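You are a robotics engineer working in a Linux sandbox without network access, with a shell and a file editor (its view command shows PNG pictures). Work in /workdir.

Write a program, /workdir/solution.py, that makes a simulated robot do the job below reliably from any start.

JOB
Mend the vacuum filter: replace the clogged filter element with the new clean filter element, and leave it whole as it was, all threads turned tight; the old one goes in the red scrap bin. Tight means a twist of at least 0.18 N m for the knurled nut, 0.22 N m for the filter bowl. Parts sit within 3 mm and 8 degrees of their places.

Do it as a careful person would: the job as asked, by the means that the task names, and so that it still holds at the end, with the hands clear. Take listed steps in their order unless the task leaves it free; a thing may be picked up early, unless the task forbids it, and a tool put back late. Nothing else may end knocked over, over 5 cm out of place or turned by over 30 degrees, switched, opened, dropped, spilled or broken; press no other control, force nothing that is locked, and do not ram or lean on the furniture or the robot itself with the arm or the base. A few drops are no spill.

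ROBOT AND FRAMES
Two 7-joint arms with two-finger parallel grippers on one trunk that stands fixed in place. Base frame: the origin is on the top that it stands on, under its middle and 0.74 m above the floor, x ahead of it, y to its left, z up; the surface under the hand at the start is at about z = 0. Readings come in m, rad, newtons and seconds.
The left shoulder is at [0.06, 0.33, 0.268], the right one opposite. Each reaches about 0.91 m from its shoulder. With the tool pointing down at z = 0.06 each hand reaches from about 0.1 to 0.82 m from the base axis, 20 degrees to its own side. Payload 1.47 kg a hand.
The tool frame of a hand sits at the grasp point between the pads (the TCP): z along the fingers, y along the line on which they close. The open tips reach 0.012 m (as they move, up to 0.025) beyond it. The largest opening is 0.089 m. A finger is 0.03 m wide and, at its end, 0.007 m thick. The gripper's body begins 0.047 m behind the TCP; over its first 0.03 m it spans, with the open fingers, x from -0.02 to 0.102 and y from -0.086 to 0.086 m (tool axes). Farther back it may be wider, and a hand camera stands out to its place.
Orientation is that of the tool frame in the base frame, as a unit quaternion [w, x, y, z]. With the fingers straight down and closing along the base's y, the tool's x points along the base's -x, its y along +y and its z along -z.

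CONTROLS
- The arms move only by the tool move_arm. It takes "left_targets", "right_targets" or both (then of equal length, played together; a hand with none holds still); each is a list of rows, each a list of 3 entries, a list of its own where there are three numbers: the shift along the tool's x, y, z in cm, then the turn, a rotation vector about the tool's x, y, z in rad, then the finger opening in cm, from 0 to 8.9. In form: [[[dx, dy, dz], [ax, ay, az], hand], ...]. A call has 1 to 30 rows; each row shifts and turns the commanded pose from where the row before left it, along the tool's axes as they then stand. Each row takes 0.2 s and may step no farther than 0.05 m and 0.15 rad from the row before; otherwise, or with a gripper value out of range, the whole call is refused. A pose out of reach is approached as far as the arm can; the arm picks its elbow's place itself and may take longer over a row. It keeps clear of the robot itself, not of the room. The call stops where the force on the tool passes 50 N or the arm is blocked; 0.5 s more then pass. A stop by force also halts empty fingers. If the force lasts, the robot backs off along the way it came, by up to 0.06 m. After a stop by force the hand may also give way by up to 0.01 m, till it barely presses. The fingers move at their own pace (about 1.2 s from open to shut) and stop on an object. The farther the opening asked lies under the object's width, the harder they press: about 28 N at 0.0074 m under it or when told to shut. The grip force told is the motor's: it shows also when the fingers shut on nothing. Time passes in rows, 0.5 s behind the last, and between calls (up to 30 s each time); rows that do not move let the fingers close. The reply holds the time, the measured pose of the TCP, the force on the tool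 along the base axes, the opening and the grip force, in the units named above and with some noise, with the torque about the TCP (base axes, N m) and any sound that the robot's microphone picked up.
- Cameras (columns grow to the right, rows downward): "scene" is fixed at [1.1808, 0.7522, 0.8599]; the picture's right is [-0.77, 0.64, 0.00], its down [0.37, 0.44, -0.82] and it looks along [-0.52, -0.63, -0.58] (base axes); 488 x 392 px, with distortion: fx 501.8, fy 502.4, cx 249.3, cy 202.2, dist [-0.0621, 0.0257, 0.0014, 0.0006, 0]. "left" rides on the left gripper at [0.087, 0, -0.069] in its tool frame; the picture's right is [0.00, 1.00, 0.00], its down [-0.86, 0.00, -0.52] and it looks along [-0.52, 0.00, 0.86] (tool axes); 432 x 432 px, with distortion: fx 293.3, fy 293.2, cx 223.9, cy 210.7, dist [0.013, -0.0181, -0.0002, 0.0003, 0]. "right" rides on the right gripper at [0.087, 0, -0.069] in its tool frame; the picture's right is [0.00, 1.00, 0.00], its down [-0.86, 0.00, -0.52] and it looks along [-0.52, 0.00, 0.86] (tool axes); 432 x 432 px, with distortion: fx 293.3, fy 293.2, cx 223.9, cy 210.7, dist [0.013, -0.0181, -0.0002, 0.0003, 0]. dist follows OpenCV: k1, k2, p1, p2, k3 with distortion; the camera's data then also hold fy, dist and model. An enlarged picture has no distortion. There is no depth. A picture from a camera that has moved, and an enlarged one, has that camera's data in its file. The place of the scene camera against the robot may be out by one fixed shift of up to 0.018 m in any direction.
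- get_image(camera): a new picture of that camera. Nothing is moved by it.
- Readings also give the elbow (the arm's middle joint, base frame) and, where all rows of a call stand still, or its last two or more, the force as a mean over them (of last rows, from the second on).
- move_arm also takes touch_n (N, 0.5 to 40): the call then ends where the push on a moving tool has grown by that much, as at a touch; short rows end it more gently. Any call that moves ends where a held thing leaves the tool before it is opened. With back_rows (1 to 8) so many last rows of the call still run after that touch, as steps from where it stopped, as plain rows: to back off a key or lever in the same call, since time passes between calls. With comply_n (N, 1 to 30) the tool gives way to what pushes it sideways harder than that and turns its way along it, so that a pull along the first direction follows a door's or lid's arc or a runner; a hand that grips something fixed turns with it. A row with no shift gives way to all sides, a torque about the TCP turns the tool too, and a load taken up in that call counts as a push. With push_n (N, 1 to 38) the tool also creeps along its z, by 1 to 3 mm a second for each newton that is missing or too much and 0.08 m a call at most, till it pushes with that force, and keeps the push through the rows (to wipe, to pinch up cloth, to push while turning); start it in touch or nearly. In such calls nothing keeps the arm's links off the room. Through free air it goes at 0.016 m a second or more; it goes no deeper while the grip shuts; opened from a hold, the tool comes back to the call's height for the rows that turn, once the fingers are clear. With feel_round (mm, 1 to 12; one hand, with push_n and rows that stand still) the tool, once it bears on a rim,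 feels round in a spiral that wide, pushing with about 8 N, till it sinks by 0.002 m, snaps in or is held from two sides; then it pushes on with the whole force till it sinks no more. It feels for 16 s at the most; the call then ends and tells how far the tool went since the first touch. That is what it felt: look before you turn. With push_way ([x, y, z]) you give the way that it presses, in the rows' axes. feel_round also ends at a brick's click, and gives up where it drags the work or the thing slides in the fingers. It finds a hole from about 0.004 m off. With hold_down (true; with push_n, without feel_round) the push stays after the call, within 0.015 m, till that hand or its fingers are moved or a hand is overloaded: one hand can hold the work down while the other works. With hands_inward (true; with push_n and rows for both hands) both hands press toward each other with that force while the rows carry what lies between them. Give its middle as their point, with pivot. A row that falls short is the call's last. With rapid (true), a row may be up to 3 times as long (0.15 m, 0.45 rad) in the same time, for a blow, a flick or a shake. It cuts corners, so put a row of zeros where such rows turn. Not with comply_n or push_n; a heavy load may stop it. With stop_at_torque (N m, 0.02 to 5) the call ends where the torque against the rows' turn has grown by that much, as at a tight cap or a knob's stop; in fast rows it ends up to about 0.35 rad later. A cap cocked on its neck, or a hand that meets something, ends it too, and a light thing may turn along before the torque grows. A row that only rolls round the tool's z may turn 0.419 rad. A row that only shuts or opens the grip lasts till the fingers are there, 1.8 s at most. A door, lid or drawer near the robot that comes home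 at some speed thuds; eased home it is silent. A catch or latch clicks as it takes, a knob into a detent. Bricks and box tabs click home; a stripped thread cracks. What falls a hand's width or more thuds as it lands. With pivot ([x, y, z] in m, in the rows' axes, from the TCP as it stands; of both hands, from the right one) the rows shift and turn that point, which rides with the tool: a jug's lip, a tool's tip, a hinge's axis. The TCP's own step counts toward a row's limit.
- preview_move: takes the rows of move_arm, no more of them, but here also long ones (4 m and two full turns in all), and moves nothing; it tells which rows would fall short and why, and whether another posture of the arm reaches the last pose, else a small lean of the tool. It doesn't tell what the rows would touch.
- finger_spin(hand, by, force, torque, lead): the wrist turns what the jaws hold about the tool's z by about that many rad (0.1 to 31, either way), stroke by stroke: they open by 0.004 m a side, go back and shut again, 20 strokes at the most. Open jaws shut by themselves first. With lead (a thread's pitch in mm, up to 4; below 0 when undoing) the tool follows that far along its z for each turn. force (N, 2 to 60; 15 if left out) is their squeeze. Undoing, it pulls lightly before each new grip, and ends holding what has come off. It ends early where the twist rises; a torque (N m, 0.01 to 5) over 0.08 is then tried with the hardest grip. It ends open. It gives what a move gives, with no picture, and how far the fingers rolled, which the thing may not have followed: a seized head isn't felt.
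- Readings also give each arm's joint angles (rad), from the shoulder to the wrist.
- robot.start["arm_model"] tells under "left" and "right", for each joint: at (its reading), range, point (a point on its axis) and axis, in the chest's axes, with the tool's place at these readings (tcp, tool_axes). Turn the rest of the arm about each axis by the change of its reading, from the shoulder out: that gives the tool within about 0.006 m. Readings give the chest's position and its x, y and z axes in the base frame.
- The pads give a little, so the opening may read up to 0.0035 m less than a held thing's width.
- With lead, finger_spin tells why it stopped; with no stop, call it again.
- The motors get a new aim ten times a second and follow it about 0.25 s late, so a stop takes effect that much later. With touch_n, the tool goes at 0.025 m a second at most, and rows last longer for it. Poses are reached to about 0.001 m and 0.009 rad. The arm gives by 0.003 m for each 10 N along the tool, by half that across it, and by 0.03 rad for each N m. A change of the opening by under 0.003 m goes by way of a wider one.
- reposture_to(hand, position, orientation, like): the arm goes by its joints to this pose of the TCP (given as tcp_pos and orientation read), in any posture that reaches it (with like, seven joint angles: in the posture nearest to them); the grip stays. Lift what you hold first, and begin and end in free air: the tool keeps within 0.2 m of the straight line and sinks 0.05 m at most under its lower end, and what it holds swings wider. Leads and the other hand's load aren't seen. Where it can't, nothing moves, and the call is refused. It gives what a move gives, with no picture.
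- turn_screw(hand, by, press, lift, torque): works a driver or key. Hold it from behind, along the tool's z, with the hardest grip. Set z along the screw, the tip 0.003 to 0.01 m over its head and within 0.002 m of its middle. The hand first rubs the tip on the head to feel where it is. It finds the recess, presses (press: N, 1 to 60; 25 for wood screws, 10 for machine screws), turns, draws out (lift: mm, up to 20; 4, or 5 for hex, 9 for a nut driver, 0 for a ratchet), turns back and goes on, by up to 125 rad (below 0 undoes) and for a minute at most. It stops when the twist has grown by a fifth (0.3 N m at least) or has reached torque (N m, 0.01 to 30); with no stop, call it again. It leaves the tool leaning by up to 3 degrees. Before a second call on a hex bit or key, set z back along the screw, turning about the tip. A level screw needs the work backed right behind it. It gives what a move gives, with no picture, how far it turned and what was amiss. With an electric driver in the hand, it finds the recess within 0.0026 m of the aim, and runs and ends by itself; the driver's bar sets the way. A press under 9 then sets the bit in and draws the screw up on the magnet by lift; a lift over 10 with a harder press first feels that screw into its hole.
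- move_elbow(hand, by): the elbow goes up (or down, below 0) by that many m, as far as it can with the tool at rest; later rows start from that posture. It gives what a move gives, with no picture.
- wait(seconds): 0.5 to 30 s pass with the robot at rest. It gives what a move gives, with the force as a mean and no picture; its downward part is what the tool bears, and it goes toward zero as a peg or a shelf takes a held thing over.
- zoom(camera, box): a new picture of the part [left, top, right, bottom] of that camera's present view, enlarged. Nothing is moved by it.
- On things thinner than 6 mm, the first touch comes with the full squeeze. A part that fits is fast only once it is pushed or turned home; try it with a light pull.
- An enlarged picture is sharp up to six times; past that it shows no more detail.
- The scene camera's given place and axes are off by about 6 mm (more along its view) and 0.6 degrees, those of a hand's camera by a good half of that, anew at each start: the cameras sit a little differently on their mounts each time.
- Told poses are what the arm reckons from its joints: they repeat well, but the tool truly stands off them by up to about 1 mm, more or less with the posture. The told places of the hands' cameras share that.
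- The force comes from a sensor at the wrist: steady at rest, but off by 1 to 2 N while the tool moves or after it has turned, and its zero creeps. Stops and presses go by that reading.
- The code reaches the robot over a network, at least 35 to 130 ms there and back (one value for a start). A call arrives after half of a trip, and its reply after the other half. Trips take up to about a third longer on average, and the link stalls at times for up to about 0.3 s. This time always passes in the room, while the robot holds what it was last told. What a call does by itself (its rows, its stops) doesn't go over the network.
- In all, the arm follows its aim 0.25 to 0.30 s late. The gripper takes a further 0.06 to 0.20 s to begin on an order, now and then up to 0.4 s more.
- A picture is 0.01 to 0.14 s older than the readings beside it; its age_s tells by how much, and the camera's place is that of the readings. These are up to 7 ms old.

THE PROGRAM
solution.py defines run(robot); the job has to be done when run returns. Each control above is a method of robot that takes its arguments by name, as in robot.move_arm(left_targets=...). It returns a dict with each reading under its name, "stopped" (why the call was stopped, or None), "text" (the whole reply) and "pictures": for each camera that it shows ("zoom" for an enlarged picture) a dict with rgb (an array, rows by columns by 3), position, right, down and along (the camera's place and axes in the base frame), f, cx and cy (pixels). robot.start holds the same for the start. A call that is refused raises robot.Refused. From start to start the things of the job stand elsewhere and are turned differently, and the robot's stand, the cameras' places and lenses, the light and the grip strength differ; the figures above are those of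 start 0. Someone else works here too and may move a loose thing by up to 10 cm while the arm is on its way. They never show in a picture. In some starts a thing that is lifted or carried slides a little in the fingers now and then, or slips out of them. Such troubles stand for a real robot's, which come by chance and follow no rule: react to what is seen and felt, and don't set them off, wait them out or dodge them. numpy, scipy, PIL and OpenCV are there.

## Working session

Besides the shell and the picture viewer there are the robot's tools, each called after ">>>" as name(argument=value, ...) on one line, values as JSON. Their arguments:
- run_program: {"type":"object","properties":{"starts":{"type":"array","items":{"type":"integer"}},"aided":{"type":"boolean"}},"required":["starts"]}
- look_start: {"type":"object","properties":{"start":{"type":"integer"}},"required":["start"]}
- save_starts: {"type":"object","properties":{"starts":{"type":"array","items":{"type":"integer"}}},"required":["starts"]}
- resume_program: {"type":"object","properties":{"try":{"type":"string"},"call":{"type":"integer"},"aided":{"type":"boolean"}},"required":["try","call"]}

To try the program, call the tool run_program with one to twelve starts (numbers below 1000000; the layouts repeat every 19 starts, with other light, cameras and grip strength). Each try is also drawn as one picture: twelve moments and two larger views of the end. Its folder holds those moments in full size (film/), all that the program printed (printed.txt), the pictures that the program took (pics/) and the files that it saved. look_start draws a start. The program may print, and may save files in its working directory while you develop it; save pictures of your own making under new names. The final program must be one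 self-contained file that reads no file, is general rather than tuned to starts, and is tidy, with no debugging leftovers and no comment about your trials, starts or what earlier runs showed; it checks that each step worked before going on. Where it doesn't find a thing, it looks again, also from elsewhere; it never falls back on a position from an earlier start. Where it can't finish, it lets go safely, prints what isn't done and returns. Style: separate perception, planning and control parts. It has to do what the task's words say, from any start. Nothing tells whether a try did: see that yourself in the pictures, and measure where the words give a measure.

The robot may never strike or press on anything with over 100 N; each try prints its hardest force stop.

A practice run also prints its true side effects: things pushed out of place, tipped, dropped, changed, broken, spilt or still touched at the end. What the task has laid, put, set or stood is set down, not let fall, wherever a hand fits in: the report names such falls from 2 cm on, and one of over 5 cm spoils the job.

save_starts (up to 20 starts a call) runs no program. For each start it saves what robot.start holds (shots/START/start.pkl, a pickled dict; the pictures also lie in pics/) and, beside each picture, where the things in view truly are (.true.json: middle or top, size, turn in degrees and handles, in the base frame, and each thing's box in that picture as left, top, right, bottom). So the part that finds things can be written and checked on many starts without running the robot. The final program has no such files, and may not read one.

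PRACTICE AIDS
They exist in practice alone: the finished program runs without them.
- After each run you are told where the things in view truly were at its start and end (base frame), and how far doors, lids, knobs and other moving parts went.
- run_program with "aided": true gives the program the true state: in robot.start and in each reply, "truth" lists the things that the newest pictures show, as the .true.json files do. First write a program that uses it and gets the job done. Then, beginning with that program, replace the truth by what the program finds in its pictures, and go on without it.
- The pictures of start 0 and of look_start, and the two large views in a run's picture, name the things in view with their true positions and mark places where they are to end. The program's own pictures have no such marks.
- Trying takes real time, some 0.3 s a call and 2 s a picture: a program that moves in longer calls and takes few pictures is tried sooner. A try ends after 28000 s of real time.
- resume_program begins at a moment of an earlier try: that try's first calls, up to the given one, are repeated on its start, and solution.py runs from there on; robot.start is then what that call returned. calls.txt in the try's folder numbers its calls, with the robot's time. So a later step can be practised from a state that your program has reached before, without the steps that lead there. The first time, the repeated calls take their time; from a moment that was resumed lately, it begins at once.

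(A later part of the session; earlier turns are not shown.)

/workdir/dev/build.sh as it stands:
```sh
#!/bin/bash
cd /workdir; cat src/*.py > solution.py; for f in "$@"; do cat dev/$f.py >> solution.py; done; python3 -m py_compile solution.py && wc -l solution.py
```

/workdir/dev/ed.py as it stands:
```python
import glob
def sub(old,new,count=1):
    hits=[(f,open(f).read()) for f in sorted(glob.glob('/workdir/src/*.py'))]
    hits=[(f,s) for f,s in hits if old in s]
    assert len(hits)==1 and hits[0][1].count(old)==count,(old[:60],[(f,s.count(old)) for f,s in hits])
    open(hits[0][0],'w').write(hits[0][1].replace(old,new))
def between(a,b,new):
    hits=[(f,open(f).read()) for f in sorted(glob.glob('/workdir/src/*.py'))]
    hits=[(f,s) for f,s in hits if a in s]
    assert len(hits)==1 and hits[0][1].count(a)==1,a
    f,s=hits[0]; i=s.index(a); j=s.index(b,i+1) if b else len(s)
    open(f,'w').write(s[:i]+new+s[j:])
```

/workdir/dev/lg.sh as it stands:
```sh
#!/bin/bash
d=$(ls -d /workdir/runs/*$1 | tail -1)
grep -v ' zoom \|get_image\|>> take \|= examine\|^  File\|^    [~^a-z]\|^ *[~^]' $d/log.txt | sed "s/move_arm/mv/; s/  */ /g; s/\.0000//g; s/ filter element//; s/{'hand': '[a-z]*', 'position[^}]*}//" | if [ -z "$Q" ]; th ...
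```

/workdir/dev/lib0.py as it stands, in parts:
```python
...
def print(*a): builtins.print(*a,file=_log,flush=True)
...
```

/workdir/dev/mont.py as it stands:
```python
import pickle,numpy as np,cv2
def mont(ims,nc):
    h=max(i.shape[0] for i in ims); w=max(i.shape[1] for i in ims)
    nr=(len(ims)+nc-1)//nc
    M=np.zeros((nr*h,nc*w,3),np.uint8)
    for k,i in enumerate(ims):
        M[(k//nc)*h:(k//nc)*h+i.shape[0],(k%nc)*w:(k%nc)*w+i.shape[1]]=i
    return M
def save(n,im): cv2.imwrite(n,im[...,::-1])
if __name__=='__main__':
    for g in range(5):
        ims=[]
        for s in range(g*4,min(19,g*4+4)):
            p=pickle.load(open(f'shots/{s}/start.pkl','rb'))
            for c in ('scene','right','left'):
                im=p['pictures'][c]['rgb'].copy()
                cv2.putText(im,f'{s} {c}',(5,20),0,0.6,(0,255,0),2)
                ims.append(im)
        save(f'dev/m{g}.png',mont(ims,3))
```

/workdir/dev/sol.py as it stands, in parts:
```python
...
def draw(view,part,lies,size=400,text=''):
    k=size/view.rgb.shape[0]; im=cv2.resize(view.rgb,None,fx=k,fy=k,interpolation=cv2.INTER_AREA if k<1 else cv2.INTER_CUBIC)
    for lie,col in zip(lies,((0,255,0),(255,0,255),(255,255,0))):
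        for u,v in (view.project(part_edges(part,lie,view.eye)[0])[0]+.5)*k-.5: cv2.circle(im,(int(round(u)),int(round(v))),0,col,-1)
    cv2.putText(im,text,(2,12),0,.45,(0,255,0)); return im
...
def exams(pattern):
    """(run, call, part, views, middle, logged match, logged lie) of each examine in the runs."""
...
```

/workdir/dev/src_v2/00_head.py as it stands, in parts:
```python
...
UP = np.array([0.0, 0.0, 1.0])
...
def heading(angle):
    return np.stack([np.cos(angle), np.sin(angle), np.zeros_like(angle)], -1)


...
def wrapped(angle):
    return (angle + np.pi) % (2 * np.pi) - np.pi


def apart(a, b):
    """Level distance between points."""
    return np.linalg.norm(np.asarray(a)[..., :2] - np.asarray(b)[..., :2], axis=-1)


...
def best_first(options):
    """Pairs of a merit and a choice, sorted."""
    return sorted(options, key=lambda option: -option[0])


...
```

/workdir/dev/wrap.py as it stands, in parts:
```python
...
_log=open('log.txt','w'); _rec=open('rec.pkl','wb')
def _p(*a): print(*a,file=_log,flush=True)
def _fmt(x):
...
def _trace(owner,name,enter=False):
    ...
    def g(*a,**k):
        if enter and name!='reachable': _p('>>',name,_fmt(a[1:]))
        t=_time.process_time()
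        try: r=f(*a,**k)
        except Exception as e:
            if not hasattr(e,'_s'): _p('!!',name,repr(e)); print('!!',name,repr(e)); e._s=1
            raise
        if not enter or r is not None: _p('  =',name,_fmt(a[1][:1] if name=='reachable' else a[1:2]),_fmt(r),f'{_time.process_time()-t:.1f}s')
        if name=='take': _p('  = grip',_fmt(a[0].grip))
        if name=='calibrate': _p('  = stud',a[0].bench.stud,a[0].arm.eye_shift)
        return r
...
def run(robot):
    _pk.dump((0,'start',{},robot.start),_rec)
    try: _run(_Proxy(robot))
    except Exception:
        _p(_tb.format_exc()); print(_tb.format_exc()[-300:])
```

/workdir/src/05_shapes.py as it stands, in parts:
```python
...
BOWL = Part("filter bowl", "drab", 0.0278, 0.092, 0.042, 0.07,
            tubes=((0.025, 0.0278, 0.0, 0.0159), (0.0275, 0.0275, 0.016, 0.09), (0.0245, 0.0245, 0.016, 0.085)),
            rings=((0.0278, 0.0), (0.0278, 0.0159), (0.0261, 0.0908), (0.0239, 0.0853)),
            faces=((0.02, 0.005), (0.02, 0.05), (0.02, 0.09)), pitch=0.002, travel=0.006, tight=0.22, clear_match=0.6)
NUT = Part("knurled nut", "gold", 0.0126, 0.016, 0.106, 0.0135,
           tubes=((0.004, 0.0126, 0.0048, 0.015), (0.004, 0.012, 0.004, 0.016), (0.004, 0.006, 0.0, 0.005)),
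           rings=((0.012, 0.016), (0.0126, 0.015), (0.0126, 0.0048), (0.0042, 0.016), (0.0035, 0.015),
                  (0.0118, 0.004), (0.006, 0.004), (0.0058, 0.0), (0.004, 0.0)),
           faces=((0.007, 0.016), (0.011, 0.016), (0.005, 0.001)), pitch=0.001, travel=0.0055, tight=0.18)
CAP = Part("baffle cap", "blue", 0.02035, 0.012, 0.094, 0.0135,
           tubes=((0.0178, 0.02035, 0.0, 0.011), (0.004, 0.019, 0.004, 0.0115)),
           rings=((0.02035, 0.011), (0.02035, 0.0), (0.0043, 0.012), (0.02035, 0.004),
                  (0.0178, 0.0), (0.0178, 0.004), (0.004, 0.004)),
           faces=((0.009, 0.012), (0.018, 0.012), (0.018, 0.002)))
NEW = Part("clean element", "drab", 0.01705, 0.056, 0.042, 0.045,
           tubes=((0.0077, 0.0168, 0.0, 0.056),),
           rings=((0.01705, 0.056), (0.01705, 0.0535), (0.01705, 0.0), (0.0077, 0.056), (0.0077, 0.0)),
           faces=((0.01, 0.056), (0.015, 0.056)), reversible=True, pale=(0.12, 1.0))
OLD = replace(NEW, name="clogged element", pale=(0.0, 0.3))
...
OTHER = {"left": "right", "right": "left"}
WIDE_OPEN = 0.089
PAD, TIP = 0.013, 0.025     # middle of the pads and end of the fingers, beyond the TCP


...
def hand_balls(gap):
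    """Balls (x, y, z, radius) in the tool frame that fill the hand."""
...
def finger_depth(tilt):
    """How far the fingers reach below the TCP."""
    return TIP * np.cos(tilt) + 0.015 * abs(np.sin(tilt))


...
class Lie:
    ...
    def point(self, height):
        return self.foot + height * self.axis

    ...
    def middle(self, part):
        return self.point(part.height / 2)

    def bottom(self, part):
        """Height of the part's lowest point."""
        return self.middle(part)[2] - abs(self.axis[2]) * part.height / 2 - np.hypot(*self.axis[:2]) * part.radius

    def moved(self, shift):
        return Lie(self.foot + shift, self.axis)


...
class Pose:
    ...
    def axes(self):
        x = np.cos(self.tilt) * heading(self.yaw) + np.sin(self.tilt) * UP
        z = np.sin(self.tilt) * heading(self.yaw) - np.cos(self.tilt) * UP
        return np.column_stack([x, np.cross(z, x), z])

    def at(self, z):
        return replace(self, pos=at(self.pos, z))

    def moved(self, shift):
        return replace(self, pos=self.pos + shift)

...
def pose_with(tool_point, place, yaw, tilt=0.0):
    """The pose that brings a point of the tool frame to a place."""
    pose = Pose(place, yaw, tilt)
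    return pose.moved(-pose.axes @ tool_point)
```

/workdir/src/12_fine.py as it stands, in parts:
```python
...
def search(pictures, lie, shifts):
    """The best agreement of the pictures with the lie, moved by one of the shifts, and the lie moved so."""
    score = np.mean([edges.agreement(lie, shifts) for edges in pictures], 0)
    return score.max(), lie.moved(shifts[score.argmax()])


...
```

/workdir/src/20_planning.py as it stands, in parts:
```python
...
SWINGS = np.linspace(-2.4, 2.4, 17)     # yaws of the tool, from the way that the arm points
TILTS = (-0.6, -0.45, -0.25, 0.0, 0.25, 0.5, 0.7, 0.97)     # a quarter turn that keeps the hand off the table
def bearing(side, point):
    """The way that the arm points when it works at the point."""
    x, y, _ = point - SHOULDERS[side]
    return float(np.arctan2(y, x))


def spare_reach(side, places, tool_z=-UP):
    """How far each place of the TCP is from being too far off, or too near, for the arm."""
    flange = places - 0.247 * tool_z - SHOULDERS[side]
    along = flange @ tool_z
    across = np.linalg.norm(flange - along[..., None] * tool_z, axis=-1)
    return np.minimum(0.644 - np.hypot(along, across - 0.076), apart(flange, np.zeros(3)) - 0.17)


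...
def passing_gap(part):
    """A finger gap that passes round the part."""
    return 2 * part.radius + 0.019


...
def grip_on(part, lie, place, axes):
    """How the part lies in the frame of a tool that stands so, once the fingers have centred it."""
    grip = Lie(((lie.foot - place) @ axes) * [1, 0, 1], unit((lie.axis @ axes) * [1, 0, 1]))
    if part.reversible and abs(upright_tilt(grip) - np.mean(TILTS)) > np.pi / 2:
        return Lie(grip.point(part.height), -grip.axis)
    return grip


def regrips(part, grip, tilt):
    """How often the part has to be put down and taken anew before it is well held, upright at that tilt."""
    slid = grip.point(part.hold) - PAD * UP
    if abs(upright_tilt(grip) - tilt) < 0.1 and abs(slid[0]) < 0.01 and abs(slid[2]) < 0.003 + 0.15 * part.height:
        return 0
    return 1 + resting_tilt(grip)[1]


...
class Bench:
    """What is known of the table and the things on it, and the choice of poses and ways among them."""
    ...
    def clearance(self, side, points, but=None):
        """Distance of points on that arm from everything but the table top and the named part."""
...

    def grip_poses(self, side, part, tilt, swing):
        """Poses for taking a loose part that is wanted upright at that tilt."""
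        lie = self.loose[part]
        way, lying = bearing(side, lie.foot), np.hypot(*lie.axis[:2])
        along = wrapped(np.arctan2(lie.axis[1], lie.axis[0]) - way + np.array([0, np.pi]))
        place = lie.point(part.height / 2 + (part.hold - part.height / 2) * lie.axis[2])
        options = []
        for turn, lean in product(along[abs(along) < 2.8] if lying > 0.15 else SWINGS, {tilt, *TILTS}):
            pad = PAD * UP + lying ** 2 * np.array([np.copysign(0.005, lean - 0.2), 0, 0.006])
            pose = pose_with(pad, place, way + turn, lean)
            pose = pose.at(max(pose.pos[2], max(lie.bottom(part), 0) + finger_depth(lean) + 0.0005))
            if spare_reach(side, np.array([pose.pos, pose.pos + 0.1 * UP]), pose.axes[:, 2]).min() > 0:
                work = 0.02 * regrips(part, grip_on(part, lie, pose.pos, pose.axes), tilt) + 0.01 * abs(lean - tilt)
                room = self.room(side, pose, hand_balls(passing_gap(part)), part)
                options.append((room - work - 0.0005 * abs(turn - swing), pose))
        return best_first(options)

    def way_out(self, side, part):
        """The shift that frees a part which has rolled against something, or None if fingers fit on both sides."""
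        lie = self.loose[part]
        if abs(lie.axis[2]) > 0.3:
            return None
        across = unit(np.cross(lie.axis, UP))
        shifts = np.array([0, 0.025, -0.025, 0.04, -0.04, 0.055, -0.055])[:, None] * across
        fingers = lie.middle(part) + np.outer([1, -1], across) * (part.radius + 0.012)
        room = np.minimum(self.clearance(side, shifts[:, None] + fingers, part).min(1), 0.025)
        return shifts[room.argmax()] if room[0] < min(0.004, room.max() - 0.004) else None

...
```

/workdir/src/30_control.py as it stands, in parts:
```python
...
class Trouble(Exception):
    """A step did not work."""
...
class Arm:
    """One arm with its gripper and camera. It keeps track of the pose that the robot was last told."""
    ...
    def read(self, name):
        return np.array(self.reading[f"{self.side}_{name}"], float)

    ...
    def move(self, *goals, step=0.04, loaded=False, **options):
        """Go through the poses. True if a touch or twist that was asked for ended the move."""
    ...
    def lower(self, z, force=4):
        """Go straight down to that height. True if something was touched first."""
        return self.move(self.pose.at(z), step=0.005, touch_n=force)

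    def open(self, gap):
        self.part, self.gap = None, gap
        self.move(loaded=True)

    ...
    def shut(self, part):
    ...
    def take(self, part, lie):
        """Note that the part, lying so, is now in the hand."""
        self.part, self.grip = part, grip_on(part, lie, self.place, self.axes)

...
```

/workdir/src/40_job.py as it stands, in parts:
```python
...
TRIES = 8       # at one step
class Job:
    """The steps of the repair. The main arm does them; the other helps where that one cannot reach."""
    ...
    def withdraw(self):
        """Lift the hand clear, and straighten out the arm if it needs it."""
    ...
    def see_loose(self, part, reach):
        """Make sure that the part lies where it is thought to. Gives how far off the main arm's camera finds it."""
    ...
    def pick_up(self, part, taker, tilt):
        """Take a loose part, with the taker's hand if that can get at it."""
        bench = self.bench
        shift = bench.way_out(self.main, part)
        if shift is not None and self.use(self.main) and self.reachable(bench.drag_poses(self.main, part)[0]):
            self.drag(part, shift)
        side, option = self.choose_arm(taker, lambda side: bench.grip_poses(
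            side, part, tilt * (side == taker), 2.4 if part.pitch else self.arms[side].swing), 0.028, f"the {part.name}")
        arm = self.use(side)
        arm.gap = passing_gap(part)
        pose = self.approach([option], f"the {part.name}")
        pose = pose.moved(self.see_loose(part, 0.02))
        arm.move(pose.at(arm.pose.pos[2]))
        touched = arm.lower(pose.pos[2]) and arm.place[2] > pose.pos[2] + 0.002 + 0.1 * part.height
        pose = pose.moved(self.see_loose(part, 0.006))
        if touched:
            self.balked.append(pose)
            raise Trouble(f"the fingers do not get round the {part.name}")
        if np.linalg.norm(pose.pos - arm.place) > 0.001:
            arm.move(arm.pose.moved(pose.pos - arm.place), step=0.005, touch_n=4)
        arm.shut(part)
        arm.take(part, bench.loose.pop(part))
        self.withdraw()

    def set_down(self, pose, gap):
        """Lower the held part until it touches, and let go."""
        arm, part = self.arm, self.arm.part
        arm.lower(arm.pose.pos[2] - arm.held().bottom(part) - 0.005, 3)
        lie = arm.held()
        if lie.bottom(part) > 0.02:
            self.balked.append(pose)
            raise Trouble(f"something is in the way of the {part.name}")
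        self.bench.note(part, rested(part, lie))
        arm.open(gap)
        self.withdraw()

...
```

```bash
cd /workdir && dev/lg.sh 032_start219 | awk '/>> put_in_bin/{f=1} f' | head -95 | cut -c1-160; cd dev; python3 - <<'E'
from sol import *
E=[e for e in exams('032_start219') if e[2] is OLD]
ims=[draw(v,e[2],[e[6]],330,f'{e[1]} {e[5]}') for e in (E[0],E[1],E[2],E[-1]) for v in e[3]]
save('m.png',mont(ims,6))
E
```

```text
>> put_in_bin []
 = reachable [[0.0175,Pose[233. 149.8 61.5],1.65,0.00]] [0.0175,Pose[233. 149.8 61.5],1.65,0.00] 0.4s
 175 289.7 r mv 1 [289. -70.1 200.6] F [-0.2, 0.2, -0.1] Tz 0.0 gap 0.034 24.5 
 176 291.3 r mv 5 [260.9 40.2 200.4] F [-0.1, 0.2, -0.1] Tz 0.0 gap 0.034 24.6 
 177 293.6 r reposture_t 0  [261.3 39.8 199.8] F [0.1, 0.1, 0.0] Tz 0.05 gap 0.034 24.6 
 178 295.7 r mv 5 [232.6 149.7 199.4] F [0.0, 0.1, 0.0] Tz 0.06 gap 0.0241 0.1 {'stopped': '5 (right hand): the held thing left the tool', 'heard': 'thud'}
!! put_in_bin Lost('the clogged element slipped out of the fingers')
>> locate [clogged element]
 179 297.1 r mv 3 [236.2 143.7 255. ] F [0.0, 0.2, 0.1] Tz 0.06 gap 0.0888 0.7 
 180 299.8 r reposture_t 0  [237.2 144.9 255. ] F [0.1, -0.3, 0.2] Tz 0.2 gap 0.0888 0.1 
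 181 300.9 r mv 2 [239.9 139.5 310.5] F [0.3, 0.0, -0.1] Tz 0.19 gap 0.0888 0.1 
 183 304.2 r reposture_t 0  [240.2 139.7 310. ] F [0.1, 0.1, 0.1] Tz 0.03 gap 0.0888 0.0 
 185 307.5 r reposture_t 0  [240.3 139.6 309.8] F [0.1, 0.0, 0.0] Tz 0.02 gap 0.0888 0.0 
 = suspects [[.,.,.]] [[0.2566 0.0817 0.05 ],[ 0.0286 -0.0543 0.05 ],[0.2566 0.0057 0.05 ],[0.3086 0.0057 0.03 ]] 0.8s
>> examine [clogged element,[0.2566 0.0817 0.05 ]]
 187 309.9 r mv 3 [255.6 79.9 210.3] F [0.0, 0.0, 0.2] Tz 0.02 gap 0.0888 0.1 
 189 313.3 r reposture_t 0  [254.9 80.2 209.9] F [-0.4, 0.2, 0.2] Tz 0.03 gap 0.0888 0.1 
 191 316.6 r reposture_t 0  [255.4 80.1 210.1] F [0.3, -0.2, 0.1] Tz 0.19 gap 0.0888 0.0 
 = fit_anyhow [clogged element] [0.7211,Lie[256.9 85.5 -0. ][-0. 0. 1.]] 8.6s
>> scrap []
 = reachable [[0.0171,Pose[233. 149.5 61. ],1.65,0.00]] [0.0171,Pose[233. 149.5 61. ],1.65,0.00] 0.0s
>> fetch [clogged element,right,0]
>> pick_up [clogged element,right,0]
 = reachable [[-0.0068,Pose[256.9 85.5 58. ],3.23,0.00]] [-0.0068,Pose[256.9 85.5 58. ],3.23,0.00] 0.0s
 196 330.0 r mv 2 [256.5 85.4 125.2] F [0.3, -0.1, 0.2] Tz 0.19 gap 0.0529 0.1 
 = fit_near [clogged element] [0.8356,Lie[257. 86.1 0. ][-0. -0. 1.]] 0.2s
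 198 331.1 r mv 1 [257.3 86. 125.4] F [0.1, -0.2, 0.4] Tz 0.19 gap 0.0529 0.1 
 199 333.6 r mv 14 {'touch_n': 4} [257.1 86.8 91.1] F [0.0, 0.1, 0.1] Tz -0.01 gap 0.0529 0.1 {'stopped': '9 (right hand): touch'}
 = fit_near [clogged element] [0.8193,Lie[256.6 85.7 -0. ][-0. -0. 1.]] 0.2s
!! pick_up Trouble('the fingers do not get round the clogged element')
 201 334.7 r mv 1 [257.4 86.7 125.6] F [0.2, 0.1, 0.0] Tz -0.01 gap 0.0529 0.0 
>> scrap []
 = reachable [[0.0171,Pose[233. 149.5 61. ],1.65,0.00]] [0.0171,Pose[233. 149.5 61. ],1.65,0.00] 0.0s
>> fetch [clogged element,right,0]
>> pick_up [clogged element,right,0]
 = reachable [[-0.0067,Pose[256.6 85.7 58. ],3.23,0.00]] [-0.0073,Pose[256.6 85.7 58. ],-0.07,0.00] 0.0s
 = reachable [[-0.0073,Pose[256.6 85.7 58. ],-0.07,0.00]] [-0.0073,Pose[256.6 85.7 58. ],-0.07,0.00] 0.0s
 205 339.0 r mv 1 [257.2 86.7 125.2] F [0.0, 0.0, -0.2] Tz 0.0 gap 0.0529 0.1 
 206 343.5 r reposture_t 0  [256.8 85.9 124.7] F [0.0, -0.1, -0.5] Tz -0.19 gap 0.0529 0.1 
 207 344.4 r mv 1 [256.8 86.2 124.8] F [-0.2, 0.2, 0.0] Tz -0.19 gap 0.0529 0.1 
 = fit_near [clogged element] [0.8815,Lie[257.2 85.4 0. ][-0. 0. 1.]] 0.2s
 209 345.5 r mv 1 [257.9 85.8 124.9] F [0.0, 0.0, -0.1] Tz -0.19 gap 0.0529 0.1 
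 210 349.0 r mv 14 {'touch_n': 4} [257.1 85.5 57.6] F [0.1, 0.0, -0.1] Tz -0.01 gap 0.0529 0.1 
 = fit_near [clogged element] [0.9317,Lie[256.8 85.2 -0. ][-0. 0. 1.]] 0.2s
 212 354.9 r mv 1 [256.7 85.5 58.4] F [-0.2, 0.6, 1.7] Tz -0.03 gap 0.0414 27.7 
 213 355.8 r mv 1 [256.7 85.5 58.4] F [-0.2, 0.5, 1.4] Tz -0.03 gap 0.0414 28.2 
 214 357.0 r mv 1 [257.1 85.7 57.9] F [-0.1, 0.3, -0.1] Tz 0.0 gap 0.0529 0.0 
!! pick_up Lost('the clogged element is not between the fingers')
 215 358.1 r mv 2 [257.7 85.2 125.1] F [0.0, 0.4, 0.0] Tz -0.01 gap 0.0529 0.1 
>> locate [clogged element]
 216 359.5 r mv 3 [255.6 85. 216.9] F [0.3, 0.1, -0.2] Tz 0.0 gap 0.0888 0.1 
 217 361.3 r reposture_t 0  [256.4 85.4 217.4] F [-0.1, 0.6, 0.3] Tz 0.01 gap 0.0888 0.0 
 218 362.6 r mv 3 [255.1 84.7 310.2] F [-0.2, 0.2, -0.5] Tz 0.02 gap 0.0884 0.2 
 220 365.9 r reposture_t 0  [255.4 85.1 310.1] F [0.0, 0.1, -0.1] Tz 0.02 gap 0.0888 0.0 
 222 369.2 r reposture_t 0  [255.4 84.9 310.3] F [0.2, -0.1, 0.2] Tz 0.18 gap 0.0888 0.0 
 = suspects [[.,.,.]] [[0.2571 0.0777 0.05 ],[0.1011 0.2737 0.03 ],[0.4891 0.1337 0.03 ],[0.2611 0.0017 0.05 ]] 0.7s
>> examine [clogged element,[0.2571 0.0777 0.05 ]]
 224 371.5 r mv 3 [254.7 80.2 210.3] F [0.3, 0.0, -0.2] Tz 0.18 gap 0.0888 0.1 
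 226 374.8 r reposture_t 0  [254.8 80.6 209.8] F [0.1, 0.3, -0.3] Tz 0.03 gap 0.0888 0.0 
 228 378.1 r reposture_t 0  [255.2 80.2 210.1] F [-0.1, 0.3, -0.2] Tz 0.02 gap 0.0888 0.0 
 = fit_anyhow [clogged element] [0.6816,Lie[256.9 80.3 -0. ][-0. -0. 1.]] 8.6s
>> examine [clogged element,[0.1011 0.2737 0.03 ]]
 230 388.4 r mv 3 [219.2 124.9 310.4] F [0.2, -0.2, -0.1] Tz 0.02 gap 0.0888 0.1 
 232 390.3 r reposture_t 0  [220.5 125. 310.2] F [0.1, 0.2, -0.2] Tz -0.01 gap 0.0888 0.0 
 234 392.3 r reposture_t 0  [220.2 125.2 310.1] F [-0.2, 0.1, -0.2] Tz 0.01 gap 0.0888 0.0 
 = fit_anyhow [clogged element] [0,Lie[128. 310.9 17. ][-0.84 -0.55 -0. ]] 5.4s
>> examine [clogged element,[0.4891 0.1337 0.03 ]]
 236 400.0 r mv 3 [341.5 117.5 310.7] F [-0.2, 0.1, 0.0] Tz 0.01 gap 0.0888 0.0 
 237 403.7 r reposture_t 0  [342. 117.5 309.9] F [-0.3, 0.2, -0.2] Tz 0.02 gap 0.0888 0.1 
 238 404.9 r mv 3 [464.7 109.9 310.3] F [-0.4, 0.1, 0.2] Tz 0.03 gap 0.0888 0.1 
 240 408.2 r reposture_t 0  [464.6 110. 309.8] F [0.0, 0.1, -0.3] Tz 0.02 gap 0.0888 0.0 
 242 411.5 r reposture_t 0  [464.9 109.7 310.4] F [-0.1, -0.2, -0.2] Tz 0.16 gap 0.0888 0.0 
 = fit_anyhow [clogged element] [0,Lie[511.3 149.1 20.9][-0.31 -0.95 -0.02]] 6.2s
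>> examine [clogged element,[0.2611 0.0017 0.05 ]]
 244 419.9 r mv 6 [259.8 -0.2 209.5] F [-0.4, -0.3, -0.1] Tz 0.18 gap 0.0888 0.1 
 246 423.2 r reposture_t 0  [259.7 0.6 209.6] F [0.0, 0.2, -0.2] Tz 0.02 gap 0.0888 0.0 
 248 426.5 r reposture_t 0  [260.3 -0.3 209.6] F [-0.1, 0.1, -0.2] Tz 0.02 gap 0.0888 0.0 
 = fit_anyhow [clogged element] [0,Lie[268. 5.7 34.4][ 0.01 -1. -0.01]] 7.2s
>> scrap []
 = reachable [[0.0171,Pose[233. 149.5 61. ],1.65,0.00]] [0.0171,Pose[233. 149.5 61. ],1.65,0.00] 0.0s
>> fetch [clogged element,right,0]
>> pick_up [clogged element,right,0]
 = reachable [[-0.0050,Pose[256.9 80.3 58. ],1.42,0.00]] [-0.0050,Pose[256.9 80.3 58. ],1.42,0.00] 0.0s
 253 437.8 r mv 2 [258.3 40.4 168.1] F [-0.1, -0.1, 0.2] Tz 0.02 gap 0.0529 0.0 
 254 441.3 r reposture_t 0  [258.6 40.1 167.6] F [-0.1, -0.2, -0.3] Tz 0.04 gap 0.0529 0.1 
 255 442.3 r mv 2 [256.6 80.3 124.6] F [-0.2, -0.7, -0.2] Tz 0.04 gap 0.0529 0.1 
 = fit_near [clogged element] [0.4415,Lie[257.1 80.8 0. ][-0. -0. 1.]] 0.2s
!! pick_up Lost('the clogged element is not where it was')
>> locate [clogged element]
 257 444.2 r mv 3 [256. 80.5 218.1] F [-0.4, 0.1, -0.1] Tz 0.05 gap 0.0888 0.1 
 258 447.1 r reposture_t 0  [256.3 80. 217.3] F [0.0, -0.3, -0.2] Tz 0.18 gap 0.0888 0.0 
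 259 448.3 r mv 3 [255.6 79.3 310.1] F [0.1, -0.3, 0.1] Tz 0.18 gap 0.0888 0.0 
 261 451.7 r reposture_t 0  [255.5 79.6 310.4] F [-0.1, -0.4, -0.2] Tz 0.03 gap 0.0888 0.0 
 263 455.0 r reposture_t 0  [255. 80.2 309.6] F [-0.1, 0.0, -0.2] Tz 0.02 gap 0.0888 0.0 
 = suspects [[.,.,.]] [[0.2566 0.0763 0.05 ],[0.1086 0.2763 0.03 ],[0.2606 0.0003 0.05 ],[0.4886 0.1323 0.03 ]] 0.6s
```

View /workdir/dev/m.png

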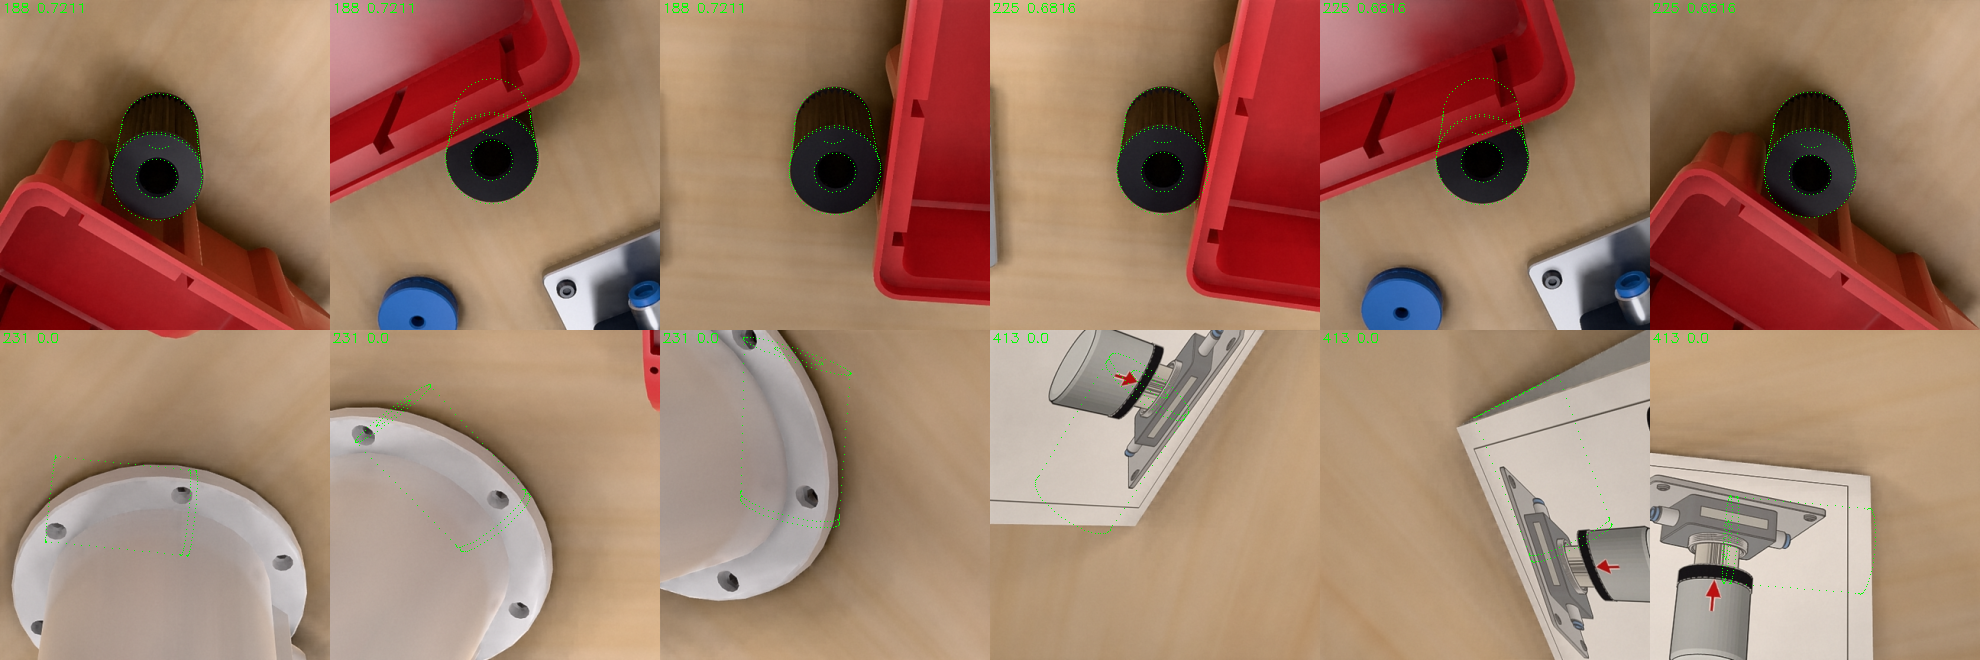

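```bash
cd /workdir && cat > dev/slips.py <<'E'
import glob,re,sys
for d in sorted(glob.glob('/workdir/runs/'+sys.argv[1])):
    L=open(d+'/log.txt').read().split('\n')
    for i,l in enumerate(L):
        if l.startswith('!!') and 'slipped' in l:
            prev=[x for x in L[:i] if ' gap ' in x][-2:]
            pos=[re.search(r'\[([- \d.]+)\] F',x).group(1).split() for x in prev]
            part=l.split("the ")[1].split(' slip')[0]
            fit=[]
            for x in L[i:]:
                if '= fit_anyhow' in x: fit.append(x.split('] [')[1][:-6])
                if fit and x.startswith('>>') and 'examine' not in x and 'locate' not in x: break
            print(d[-9:],l.split()[1],part,pos[0],pos[1],len(fit),max(fit or ['']))
E
python3 dev/slips.py '0[23][0-9]_*' 2>&1 | tr -d "'" | tail -32
```

```text
_start133 put_in_bin clogged element [579.8, -40.1, 186.2] [702.2, 69.7, 159.7] 1 0.9387,Lie[458.3 -30.7  -0. ][-0.  0.  1.]
_start140 put_aside knurled nut [138.6, 78.6, 154.] [318.5, -110.8, 127.] 1 0.8717,Lie[178.9  -9.1  21. ][-0.    0.4  -0.92]
_start140 put_aside clogged element [136.5, 78.1, 186.6] [308.1, -210.2, 158.7] 1 0.8940,Lie[274.8 -74.2  17. ][ 0.2  -0.98  0.  ]
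_start140 put_aside clean element [56.8, -159.7, 155.7] [326.3, -208.5, 155.9] 1 0.9393,Lie[123.8 -48.3  16.1][-0.29  0.95  0.14]]
_start140 put_on baffle cap [316.4, -110., 128.9] [139.4, 80.6, 153.4] 1 0.9295,Lie[295.7 -95.8   0. ][0. 0. 1.]
_start140 put_aside knurled nut [178.7, -6.4, 132.7] [317.1, -197.1, 124.] 0 
_start100 put_aside filter bowl [388.5, -69.4, 219.2] [339.1, -240.3, 182.7] 1 0.5884,Lie[ 329.9 -269.2   27.8][-0.29 -0.96 -0.  ]]
_start100 put_aside knurled nut [388.9, -70.6, 153.3] [269.1, -140.8, 126.2] 1 0.8380,Lie[307.5 -92.5  -0. ][-0.  0.  1.]
_start100 put_aside baffle cap [388.9, -69.1, 155.4] [428.3, -209.8, 128.7] 2 0.9845,Lie[389.1 -69.9  95.1][0. 0. 1.]
_start100 put_in_bin clogged element [388.6, -69.5, 185.2] [245.5, 76.4, 158.9] 1 0.9130,Lie[ 315.9 -123.9   17. ][-0.95  0.3   0.  ]
_start100 put_on clean element [516.9, -106.6, 159.3] [388.1, -68.5, 186.4] 1 0.9595,Lie[ 537.4 -232.3   17. ][0.76 0.65 0.  ]
_start100 put_on baffle cap [426.8, -208.3, 127.7] [388., -69.1, 154.6] 1 0.9468,Lie[ 480.4 -174.3   12. ][ 0.  0. -1.]
_start114 put_aside knurled nut [578.9, -40.5, 153.4] [399.1, -110.5, 126.8] 4 0.3323,Lie[ -49.7 -273.1   49.2][-0.58  0.37  0.73]
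_start190 put_aside knurled nut [579.9, -41.2, 154.3] [419.5, 58.3, 153.3] 1 0.6644,Lie[527.   27.8  10.6][-0.72 -0.69 -0.04]
_start195 put_on filter bowl [342.6, -240.1, 182.5] [389.5, -69.8, 218.8] 4 0.5412,Lie[ 232.8 -359.8   27.8][-0.72  0.69 -0.  ]]
_start196 set_down baffle cap [430., 110.1, 126.5] [430.1, 109.9, 89.9] 1 0.9518,Lie[402.6 105.4  12. ][ 0. -0. -1.]
_start196 set_down baffle cap [427.2, 23.8, 125.2] [427.6, 23.9, 45.8] 1 0.9159,Lie[437.8  25.6   0. ][-0. -0.  1.]
_start196 pick_up knurled nut [509.9, 80.5, 26.6] [510., 79.3, 127.] 1 0.8900,Lie[508.1  37.8  16. ][ 0. -0. -1.]
_start217 pick_up filter bowl [279.1, -188.2, 83.2] [278.8, -188.5, 183.3] 1 0.6660,Lie[ 277.8 -191.8    0. ][0. 0. 1.]
_start212 put_aside clean element [167.6, -252.3, 158.7] [188.7, -160.5, 158.6] 4 0.6731,Lie[ 27.2 -63.7  17. ][0.58 0.81 0.  ]
_start219 set_down knurled nut [159., -70., 126.9] [158.5, -70.6, 62.3] 1 0.8921,Lie[125.7 -87.1  16. ][ 0. -0. -1.]
_start219 put_in_bin clogged element [261.3, 39.8, 199.8] [232.6, 149.7, 199.4] 1 0.7211,Lie[256.9  85.5  -0. ][-0.  0.  1.]
_start221 pick_up knurled nut [462.2, -89.5, 27.] [462.2, -89.3, 127.2] 1 0.9370,Lie[464.4 -92.6   0. ][-0. -0.  1.]
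```

```bash
cd /workdir/dev && python3 - <<'E'
from ed import *
between('    def grip_poses(','    def way_out','''    def grip_poses(self, side, part, tilt, swing):
        """Poses for taking a loose part that is wanted upright at that tilt."""
        lie = self.loose[part]
        way, lying = bearing(side, lie.foot), np.hypot(*lie.axis[:2])
        along = wrapped(np.arctan2(lie.axis[1], lie.axis[0]) - way + np.array([0, np.pi]))
        place = lie.point(part.height / 2 + (part.hold - part.height / 2) * lie.axis[2])
        balls, options = np.vstack([hand_balls(passing_gap(part)), hand_balls(2 * part.radius)]), []
        for turn, lean, aside in product(along[abs(along) < 2.8] if lying > 0.15 else SWINGS, {tilt, *TILTS}, (0, 0.007, -0.007)):
            pad = PAD * UP + lying ** 2 * np.array([np.copysign(0.005, lean - 0.2), 0, 0.006])
            pose = pose_with(pad, place + aside * heading(way + turn), way + turn, lean)
            pose = pose.at(max(pose.pos[2], max(lie.bottom(part), 0) + finger_depth(lean) + 0.0005))
            if spare_reach(side, np.array([pose.pos, pose.pos + 0.1 * UP]), pose.axes[:, 2]).min() > 0:
                work = 0.02 * regrips(part, grip_on(part, lie, pose.pos, pose.axes), tilt)
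                work += 0.01 * abs(lean - tilt) + 1.3 * abs(aside) + 0.0005 * abs(turn - swing)
                room = self.room(side, pose, balls, part)
                sight = self.clearance(side, np.linspace(lie.middle(part), pose.pos + pose.axes @ CAMERA, 16), part).min()
                options.append((room + 3 * min(room - 0.003, 0) + 0.6 * min(sight - 0.008, 0) - work, pose))
        return best_first(options)

''')
sub('''WIDE_OPEN = 0.089
''','''WIDE_OPEN = 0.089
CAMERA = np.array([0.087, 0.0, -0.069])
''')
between('''        pose = pose.moved(self.see_loose(part, 0.02))''','''    def set_down''','''        self.balked.append(pose)    # unless the grip comes off
        pose = pose.moved(self.see_loose(part, 0.02))
        arm.move(pose.at(arm.pose.pos[2]))
        if arm.lower(pose.pos[2]) and arm.place[2] > pose.pos[2] + 0.002 + 0.1 * part.height:
            self.see_loose(part, 0.006)
            raise Trouble(f"the fingers do not get round the {part.name}")
        pose = pose.moved(self.see_loose(part, 0.006))
        if np.linalg.norm(pose.pos - arm.place) > 0.001:
            arm.move(arm.pose.moved(pose.pos - arm.place), step=0.005, touch_n=4)
        arm.shut(part)
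        self.balked.pop()
        arm.take(part, bench.loose.pop(part))
        self.withdraw()

''')
sub("# unless the grip comes off","# until the grip has worked")
E
cat > abuse.py <<'E'


# ---- development: injected drops
_rng=np.random.default_rng(); _drops={}; _PDROP=0.8; _MAXDROP=1; _PARTS=(BOWL,NUT,CAP,NEW,OLD); _step=[0]; _due=[None]; _live=[False]
_move=Arm.move; _rows=Arm.rows; _take=Arm.take
def _tk(s,part,lie):
    if not s.part:
        _due[0]=_rng.uniform(0.03,0.3) if part in _PARTS and _drops.get((_step[0],part),0)<_MAXDROP and _rng.random()<_PDROP else None
    _take(s,part,lie)
def _mv(s,*goals,**k):
    _live[0]=True
    try: return _move(s,*goals,**k)
    finally: _live[0]=False
def _rw(s,poses,gap):
    rows=_rows(s,poses,gap)
    if _live[0] and s.part and _due[0] is not None:
        for k,r in enumerate(rows):
            _due[0]-=np.linalg.norm(r[0])/100
            if _due[0]<0:
                _due[0]=None; k=max(k-2,0); key=(_step[0],s.part); _drops[key]=_drops.get(key,0)+1
                rows+= [[[0,0,0],[0,0,0],rows[-1][2]] for _ in range(min(30-len(rows),max(0,k+8-len(rows))))]
                for r in rows[k:k+5]: r[2]=round(200*s.part.radius+0.5,2)
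                _p('!! INJECT',s.part.name,k,len(rows)); break
    return rows
Arm.move=_mv; Arm.rows=_rw; Arm.take=_tk
_att=Job.attempt
def _attempt(s,step): _step[0]+=1; return _att(s,step)
Job.attempt=_attempt
_TN={BOWL:'filter bowl',NUT:'knurled nut',CAP:'baffle cap',NEW:'clean filter element',OLD:'clogged filter element'}
_sus=Bench.suspects; _px=[None]; _ds=open('ds.pkl','wb'); _loc=Job.locate; _nf=[0]
def _suspects(s,views,part,tried=()):
    r=_sus(s,views,part,tried); T=_px[0] and _px[0]._T.get(_TN[part])
    if T:
        e=[int(1e3*apart(p,np.array(T[0]))) for p in r]; _p('## suspects',part.name,T,e)
        _pk.dump(('wide',part.name,T,[{k:v for k,v in vars(w).items() if k!='colours'} for w in views],s.lost[part],s.stud),_ds); _ds.flush()
        if T[0][2]<-0.1: raise RuntimeError('on the floor')
    return r
def _locate(s,*a):
    try: return _loc(s,*a)
    except Trouble as t:
        if 'not to be found' in str(t): raise RuntimeError('not found') from None
        raise
_fa=fit_anyhow
def fit_anyhow(views,part,middle,floor):
    m,lie=_fa(views,part,middle,floor); T=_px[0]._T.get(_TN[part])
    if T:
        _pk.dump(('zoom',part.name,T,[{k:v for k,v in vars(w).items() if k!='colours'} for w in views],middle,floor),_ds); _ds.flush()
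        _p(f'## fit {part.name} {m:.2f} err {np.round((lie.middle(part)-T[0])*1e3)} tilt {np.degrees(np.arccos(np.clip(lie.axis[2],-1,1))):.0f} true {T[1]}')
    return m,lie
_ini=Job.__init__
def _init(s,robot): _px[0]=robot; _ini(s,robot)
Job.__init__=_init; Bench.suspects=_suspects; Job.locate=_locate; TRIES=6; _QUIET=True
E
python3 - <<'E'
s=open('/workdir/dev/wrap.py').read()
s=s.replace("print('!!',name,repr(e)); e._s=1","e._s=1; _QUIET and 'slipped' in str(e) or print('!!',name,e)").replace("def _p(*a)","_QUIET=False\ndef _p(*a)").replace("print(_tb.format_exc()[-300:])","print(_tb.format_exc()[-100:])")
open('/workdir/dev/wrap.py','w').write(s)
E
./build.sh wrap abuse; df -h /workdir | tail -1; du -sh /workdir/runs
```

```text
1805 solution.py
/dev/vda        252G  5.6G   76G   7% /
3.6G	/workdir/runs
```

>>> run_program(starts=[219,221,222,213,217,212], aided=true)

```text
start 219: the program ran to its end; ended at 467 s after 253 calls; force stops 2, the hardest at 55 N; side effects: filter baffle on the floor; picture: runs/033_start219/film.png
truly, at the start (base frame, m): clean filter element middle [0.24, -0.178, 0.028], turned 14.0 degrees; baffle cap middle [0.29, -0.07, 0.1], turned -90.0 degrees; knurled nut middle [0.29, -0.07, 0.114], turned -90.0 degrees; filter bowl middle [0.29, -0.07, 0.088], turned -90.0 degrees; clogged filter element middle [0.29, -0.07, 0.07], turned -90.0 degrees; red scrap bin top [0.228, 0.152, 0.003], turned -90.0 degrees; leaflet middle [0.52, -0.075, 0.133], turned -108.0 degrees; red scrap bin middle [0.215, 0.152, 0.038], turned -90.0 degrees
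truly, at the end (base frame, m): clean filter element middle [0.24, -0.178, 0.028], turned 14.0 degrees; baffle cap middle [-2.631, 0.113, -0.719], turned 3.0 degrees; knurled nut middle [0.38, 0.11, 0.008], turned 14.0 degrees; filter bowl middle [0.341, -0.394, 0.046], turned 7.0 degrees; clogged filter element middle [0.29, -0.07, 0.07], turned -90.0 degrees; red scrap bin top [0.228, 0.152, 0.003], turned -90.0 degrees; red scrap bin middle [0.215, 0.152, 0.038], turned -90.0 degrees; leaflet middle [0.52, -0.075, 0.133], turned -108.0 degrees
!! pick_up the filter bowl is not where it was
!! pick_up the right arm did not get where it was sent
!! locate on the floor
('on the floor')
                     ^^^^^^^^^^^^^^^^^^^^^^^^^^^^^^^^^^
RuntimeError: on the floor

start 221: the program ran to its end; ended at 918 s after 341 calls; force stops 0; side effects: none; picture: runs/033_start221/film.png
truly, at the start (base frame, m): clean filter element middle [0.351, -0.197, 0.028], turned 36.0 degrees; baffle cap middle [0.39, 0.03, 0.1], turned -90.0 degrees; knurled nut middle [0.39, 0.03, 0.114], turned -90.0 degrees; filter bowl middle [0.39, 0.03, 0.088], turned -90.0 degrees; clogged filter element middle [0.39, 0.03, 0.07], turned -90.0 degrees; red scrap bin top [0.263, 0.193, 0.003], turned -128.0 degrees; red scrap bin middle [0.253, 0.201, 0.038], turned -128.0 degrees; leaflet middle [0.698, 0.007, 0.133], turned -87.0 degrees
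truly, at the end (base frame, m): clean filter element middle [0.351, -0.197, 0.028], turned 36.0 degrees; baffle cap middle [0.39, 0.03, 0.1], turned -90.0 degrees; knurled nut middle [0.39, 0.03, 0.114], turned -90.0 degrees; filter bowl middle [0.373, 0.013, 0.129], turned 61.0 degrees; clogged filter element middle [0.39, 0.031, 0.07], turned -90.0 degrees; red scrap bin top [0.263, 0.193, 0.003], turned -128.0 degrees; red scrap bin middle [0.253, 0.201, 0.038], turned -128.0 degrees; leaflet middle [0.698, 0.007, 0.133], turned -87.0 degrees
!! locate the filter bowl is not to be found
                                  ^^^^^^^^^^^^^^^^^^^^^^^^^^^^^^^^^^^^^^^^^
RuntimeError: not found

start 222: the program ran to its end; ended at 1419 s after 838 calls; force stops 0; side effects: none; picture: runs/033_start222/film.png
truly, at the start (base frame, m): clean filter element middle [0.471, -0.062, 0.028], turned -112.0 degrees; baffle cap middle [0.58, -0.04, 0.1], turned 180.0 degrees; knurled nut middle [0.58, -0.04, 0.114], turned 180.0 degrees; filter bowl middle [0.58, -0.04, 0.088], turned 180.0 degrees; clogged filter element middle [0.58, -0.04, 0.07], turned -180.0 degrees; red scrap bin top [0.749, 0.053, 0.003], turned -159.0 degrees; leaflet middle [0.538, -0.303, 0.133], turned -174.0 degrees
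truly, at the end (base frame, m): clean filter element middle [0.58, -0.04, 0.07], turned -100.0 degrees; baffle cap middle [0.58, -0.04, 0.1], turned 179.0 degrees; knurled nut middle [0.58, -0.04, 0.114], turned 91.0 degrees; filter bowl middle [0.478, -0.191, 0.028], turned 96.0 degrees; clogged filter element middle [0.742, 0.05, 0.031], turned 68.0 degrees; red scrap bin top [0.749, 0.053, 0.003], turned -159.0 degrees; leaflet middle [0.539, -0.306, 0.133], turned -174.0 degrees
!! set_down it found no way there; nothing moved
!! pick_up the fingers do not get round the filter bowl
!! pick_up the fingers do not get round the filter bowl
!! pick_up the fingers do not get round the filter bowl
!! pick_up the fingers do not get round the filter bowl
Stopped because the fingers do not get round the filter bowl. Not done: fit the filter bowl; take the hand away.

start 213: the program ran to its end; ended at 239 s after 145 calls; force stops 0; side effects: filter nut on the floor; picture: runs/033_start213/film.png
truly, at the start (base frame, m): clean filter element middle [0.244, -0.21, 0.028], turned -163.0 degrees; baffle cap middle [0.29, 0.03, 0.1], turned -90.0 degrees; knurled nut middle [0.29, 0.03, 0.114], turned -90.0 degrees; filter bowl middle [0.29, 0.03, 0.088], turned -90.0 degrees; clogged filter element middle [0.29, 0.03, 0.07], turned -90.0 degrees; leaflet middle [0.522, 0.07, 0.133], turned -100.0 degrees; red scrap bin middle [0.192, 0.195, 0.038], turned -99.0 degrees
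truly, at the end (base frame, m): clean filter element middle [0.244, -0.21, 0.028], turned -163.0 degrees; baffle cap middle [0.29, 0.03, 0.1], turned -91.0 degrees; knurled nut middle [0.371, -0.307, -0.732], turned -93.0 degrees; filter bowl middle [0.113, -0.099, 0.046], turned -175.0 degrees; clogged filter element middle [0.29, 0.03, 0.07], turned -90.0 degrees; red scrap bin top [0.205, 0.193, 0.003], turned -99.0 degrees; leaflet middle [0.522, 0.07, 0.133], turned -100.0 degrees; red scrap bin middle [0.192, 0.195, 0.038], turned -99.0 degrees
!! locate on the floor
('on the floor')
                     ^^^^^^^^^^^^^^^^^^^^^^^^^^^^^^^^^^
RuntimeError: on the floor

start 217: the program ran to its end; ended at 1189 s after 723 calls; force stops 0; side effects: filter clogged was dropped, not set down; picture: runs/033_start217/film.png
truly, at the start (base frame, m): clean filter element middle [0.192, -0.131, 0.028], turned -73.0 degrees; baffle cap middle [0.24, -0.02, 0.1], turned -90.0 degrees; knurled nut middle [0.24, -0.02, 0.114], turned -90.0 degrees; filter bowl middle [0.24, -0.02, 0.088], turned -90.0 degrees; clogged filter element middle [0.24, -0.02, 0.07], turned -90.0 degrees; red scrap bin top [0.236, 0.164, 0.003], turned -112.0 degrees; leaflet middle [0.471, -0.115, 0.133], turned -88.0 degrees; red scrap bin middle [0.224, 0.169, 0.038], turned -112.0 degrees
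truly, at the end (base frame, m): clean filter element middle [0.24, -0.02, 0.07], turned 46.0 degrees; baffle cap middle [0.24, -0.019, 0.1], turned 157.0 degrees; knurled nut middle [0.24, -0.02, 0.114], turned 80.0 degrees; filter bowl middle [0.24, -0.02, 0.088], turned 71.0 degrees; clogged filter element middle [0.259, 0.162, 0.031], turned 175.0 degrees; red scrap bin top [0.236, 0.164, 0.003], turned -112.0 degrees; leaflet middle [0.471, -0.115, 0.133], turned -88.0 degrees; red scrap bin middle [0.224, 0.169, 0.038], turned -112.0 degrees
The element is changed, nut and bowl are tight, and the old element is in the bin.

start 212: the program ran to its end; ended at 330 s after 190 calls; force stops 0; side effects: none; picture: runs/033_start212/film.png
truly, at the start (base frame, m): clean filter element middle [0.163, -0.254, 0.028], turned -131.0 degrees; baffle cap middle [0.29, -0.07, 0.1], turned -90.0 degrees; knurled nut middle [0.29, -0.07, 0.114], turned -90.0 degrees; filter bowl middle [0.29, -0.07, 0.088], turned -90.0 degrees; clogged filter element middle [0.29, -0.07, 0.07], turned -90.0 degrees; leaflet middle [0.546, 0.027, 0.133], turned -109.0 degrees; red scrap bin middle [0.227, 0.222, 0.038], turned -117.0 degrees
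truly, at the end (base frame, m): clean filter element middle [0.163, -0.254, 0.028], turned -131.0 degrees; baffle cap middle [0.29, -0.07, 0.1], turned -89.0 degrees; knurled nut middle [-0.13, 0.124, 0.013], turned -161.0 degrees; filter bowl middle [0.331, -0.261, 0.046], turned 23.0 degrees; clogged filter element middle [0.29, -0.07, 0.07], turned -90.0 degrees; red scrap bin top [0.238, 0.216, 0.003], turned -117.0 degrees; leaflet middle [0.546, 0.027, 0.133], turned -109.0 degrees
!! locate the knurled nut is not to be found
                                  ^^^^^^^^^^^^^^^^^^^^^^^^^^^^^^^^^^^^^^^^^
RuntimeError: not found
```

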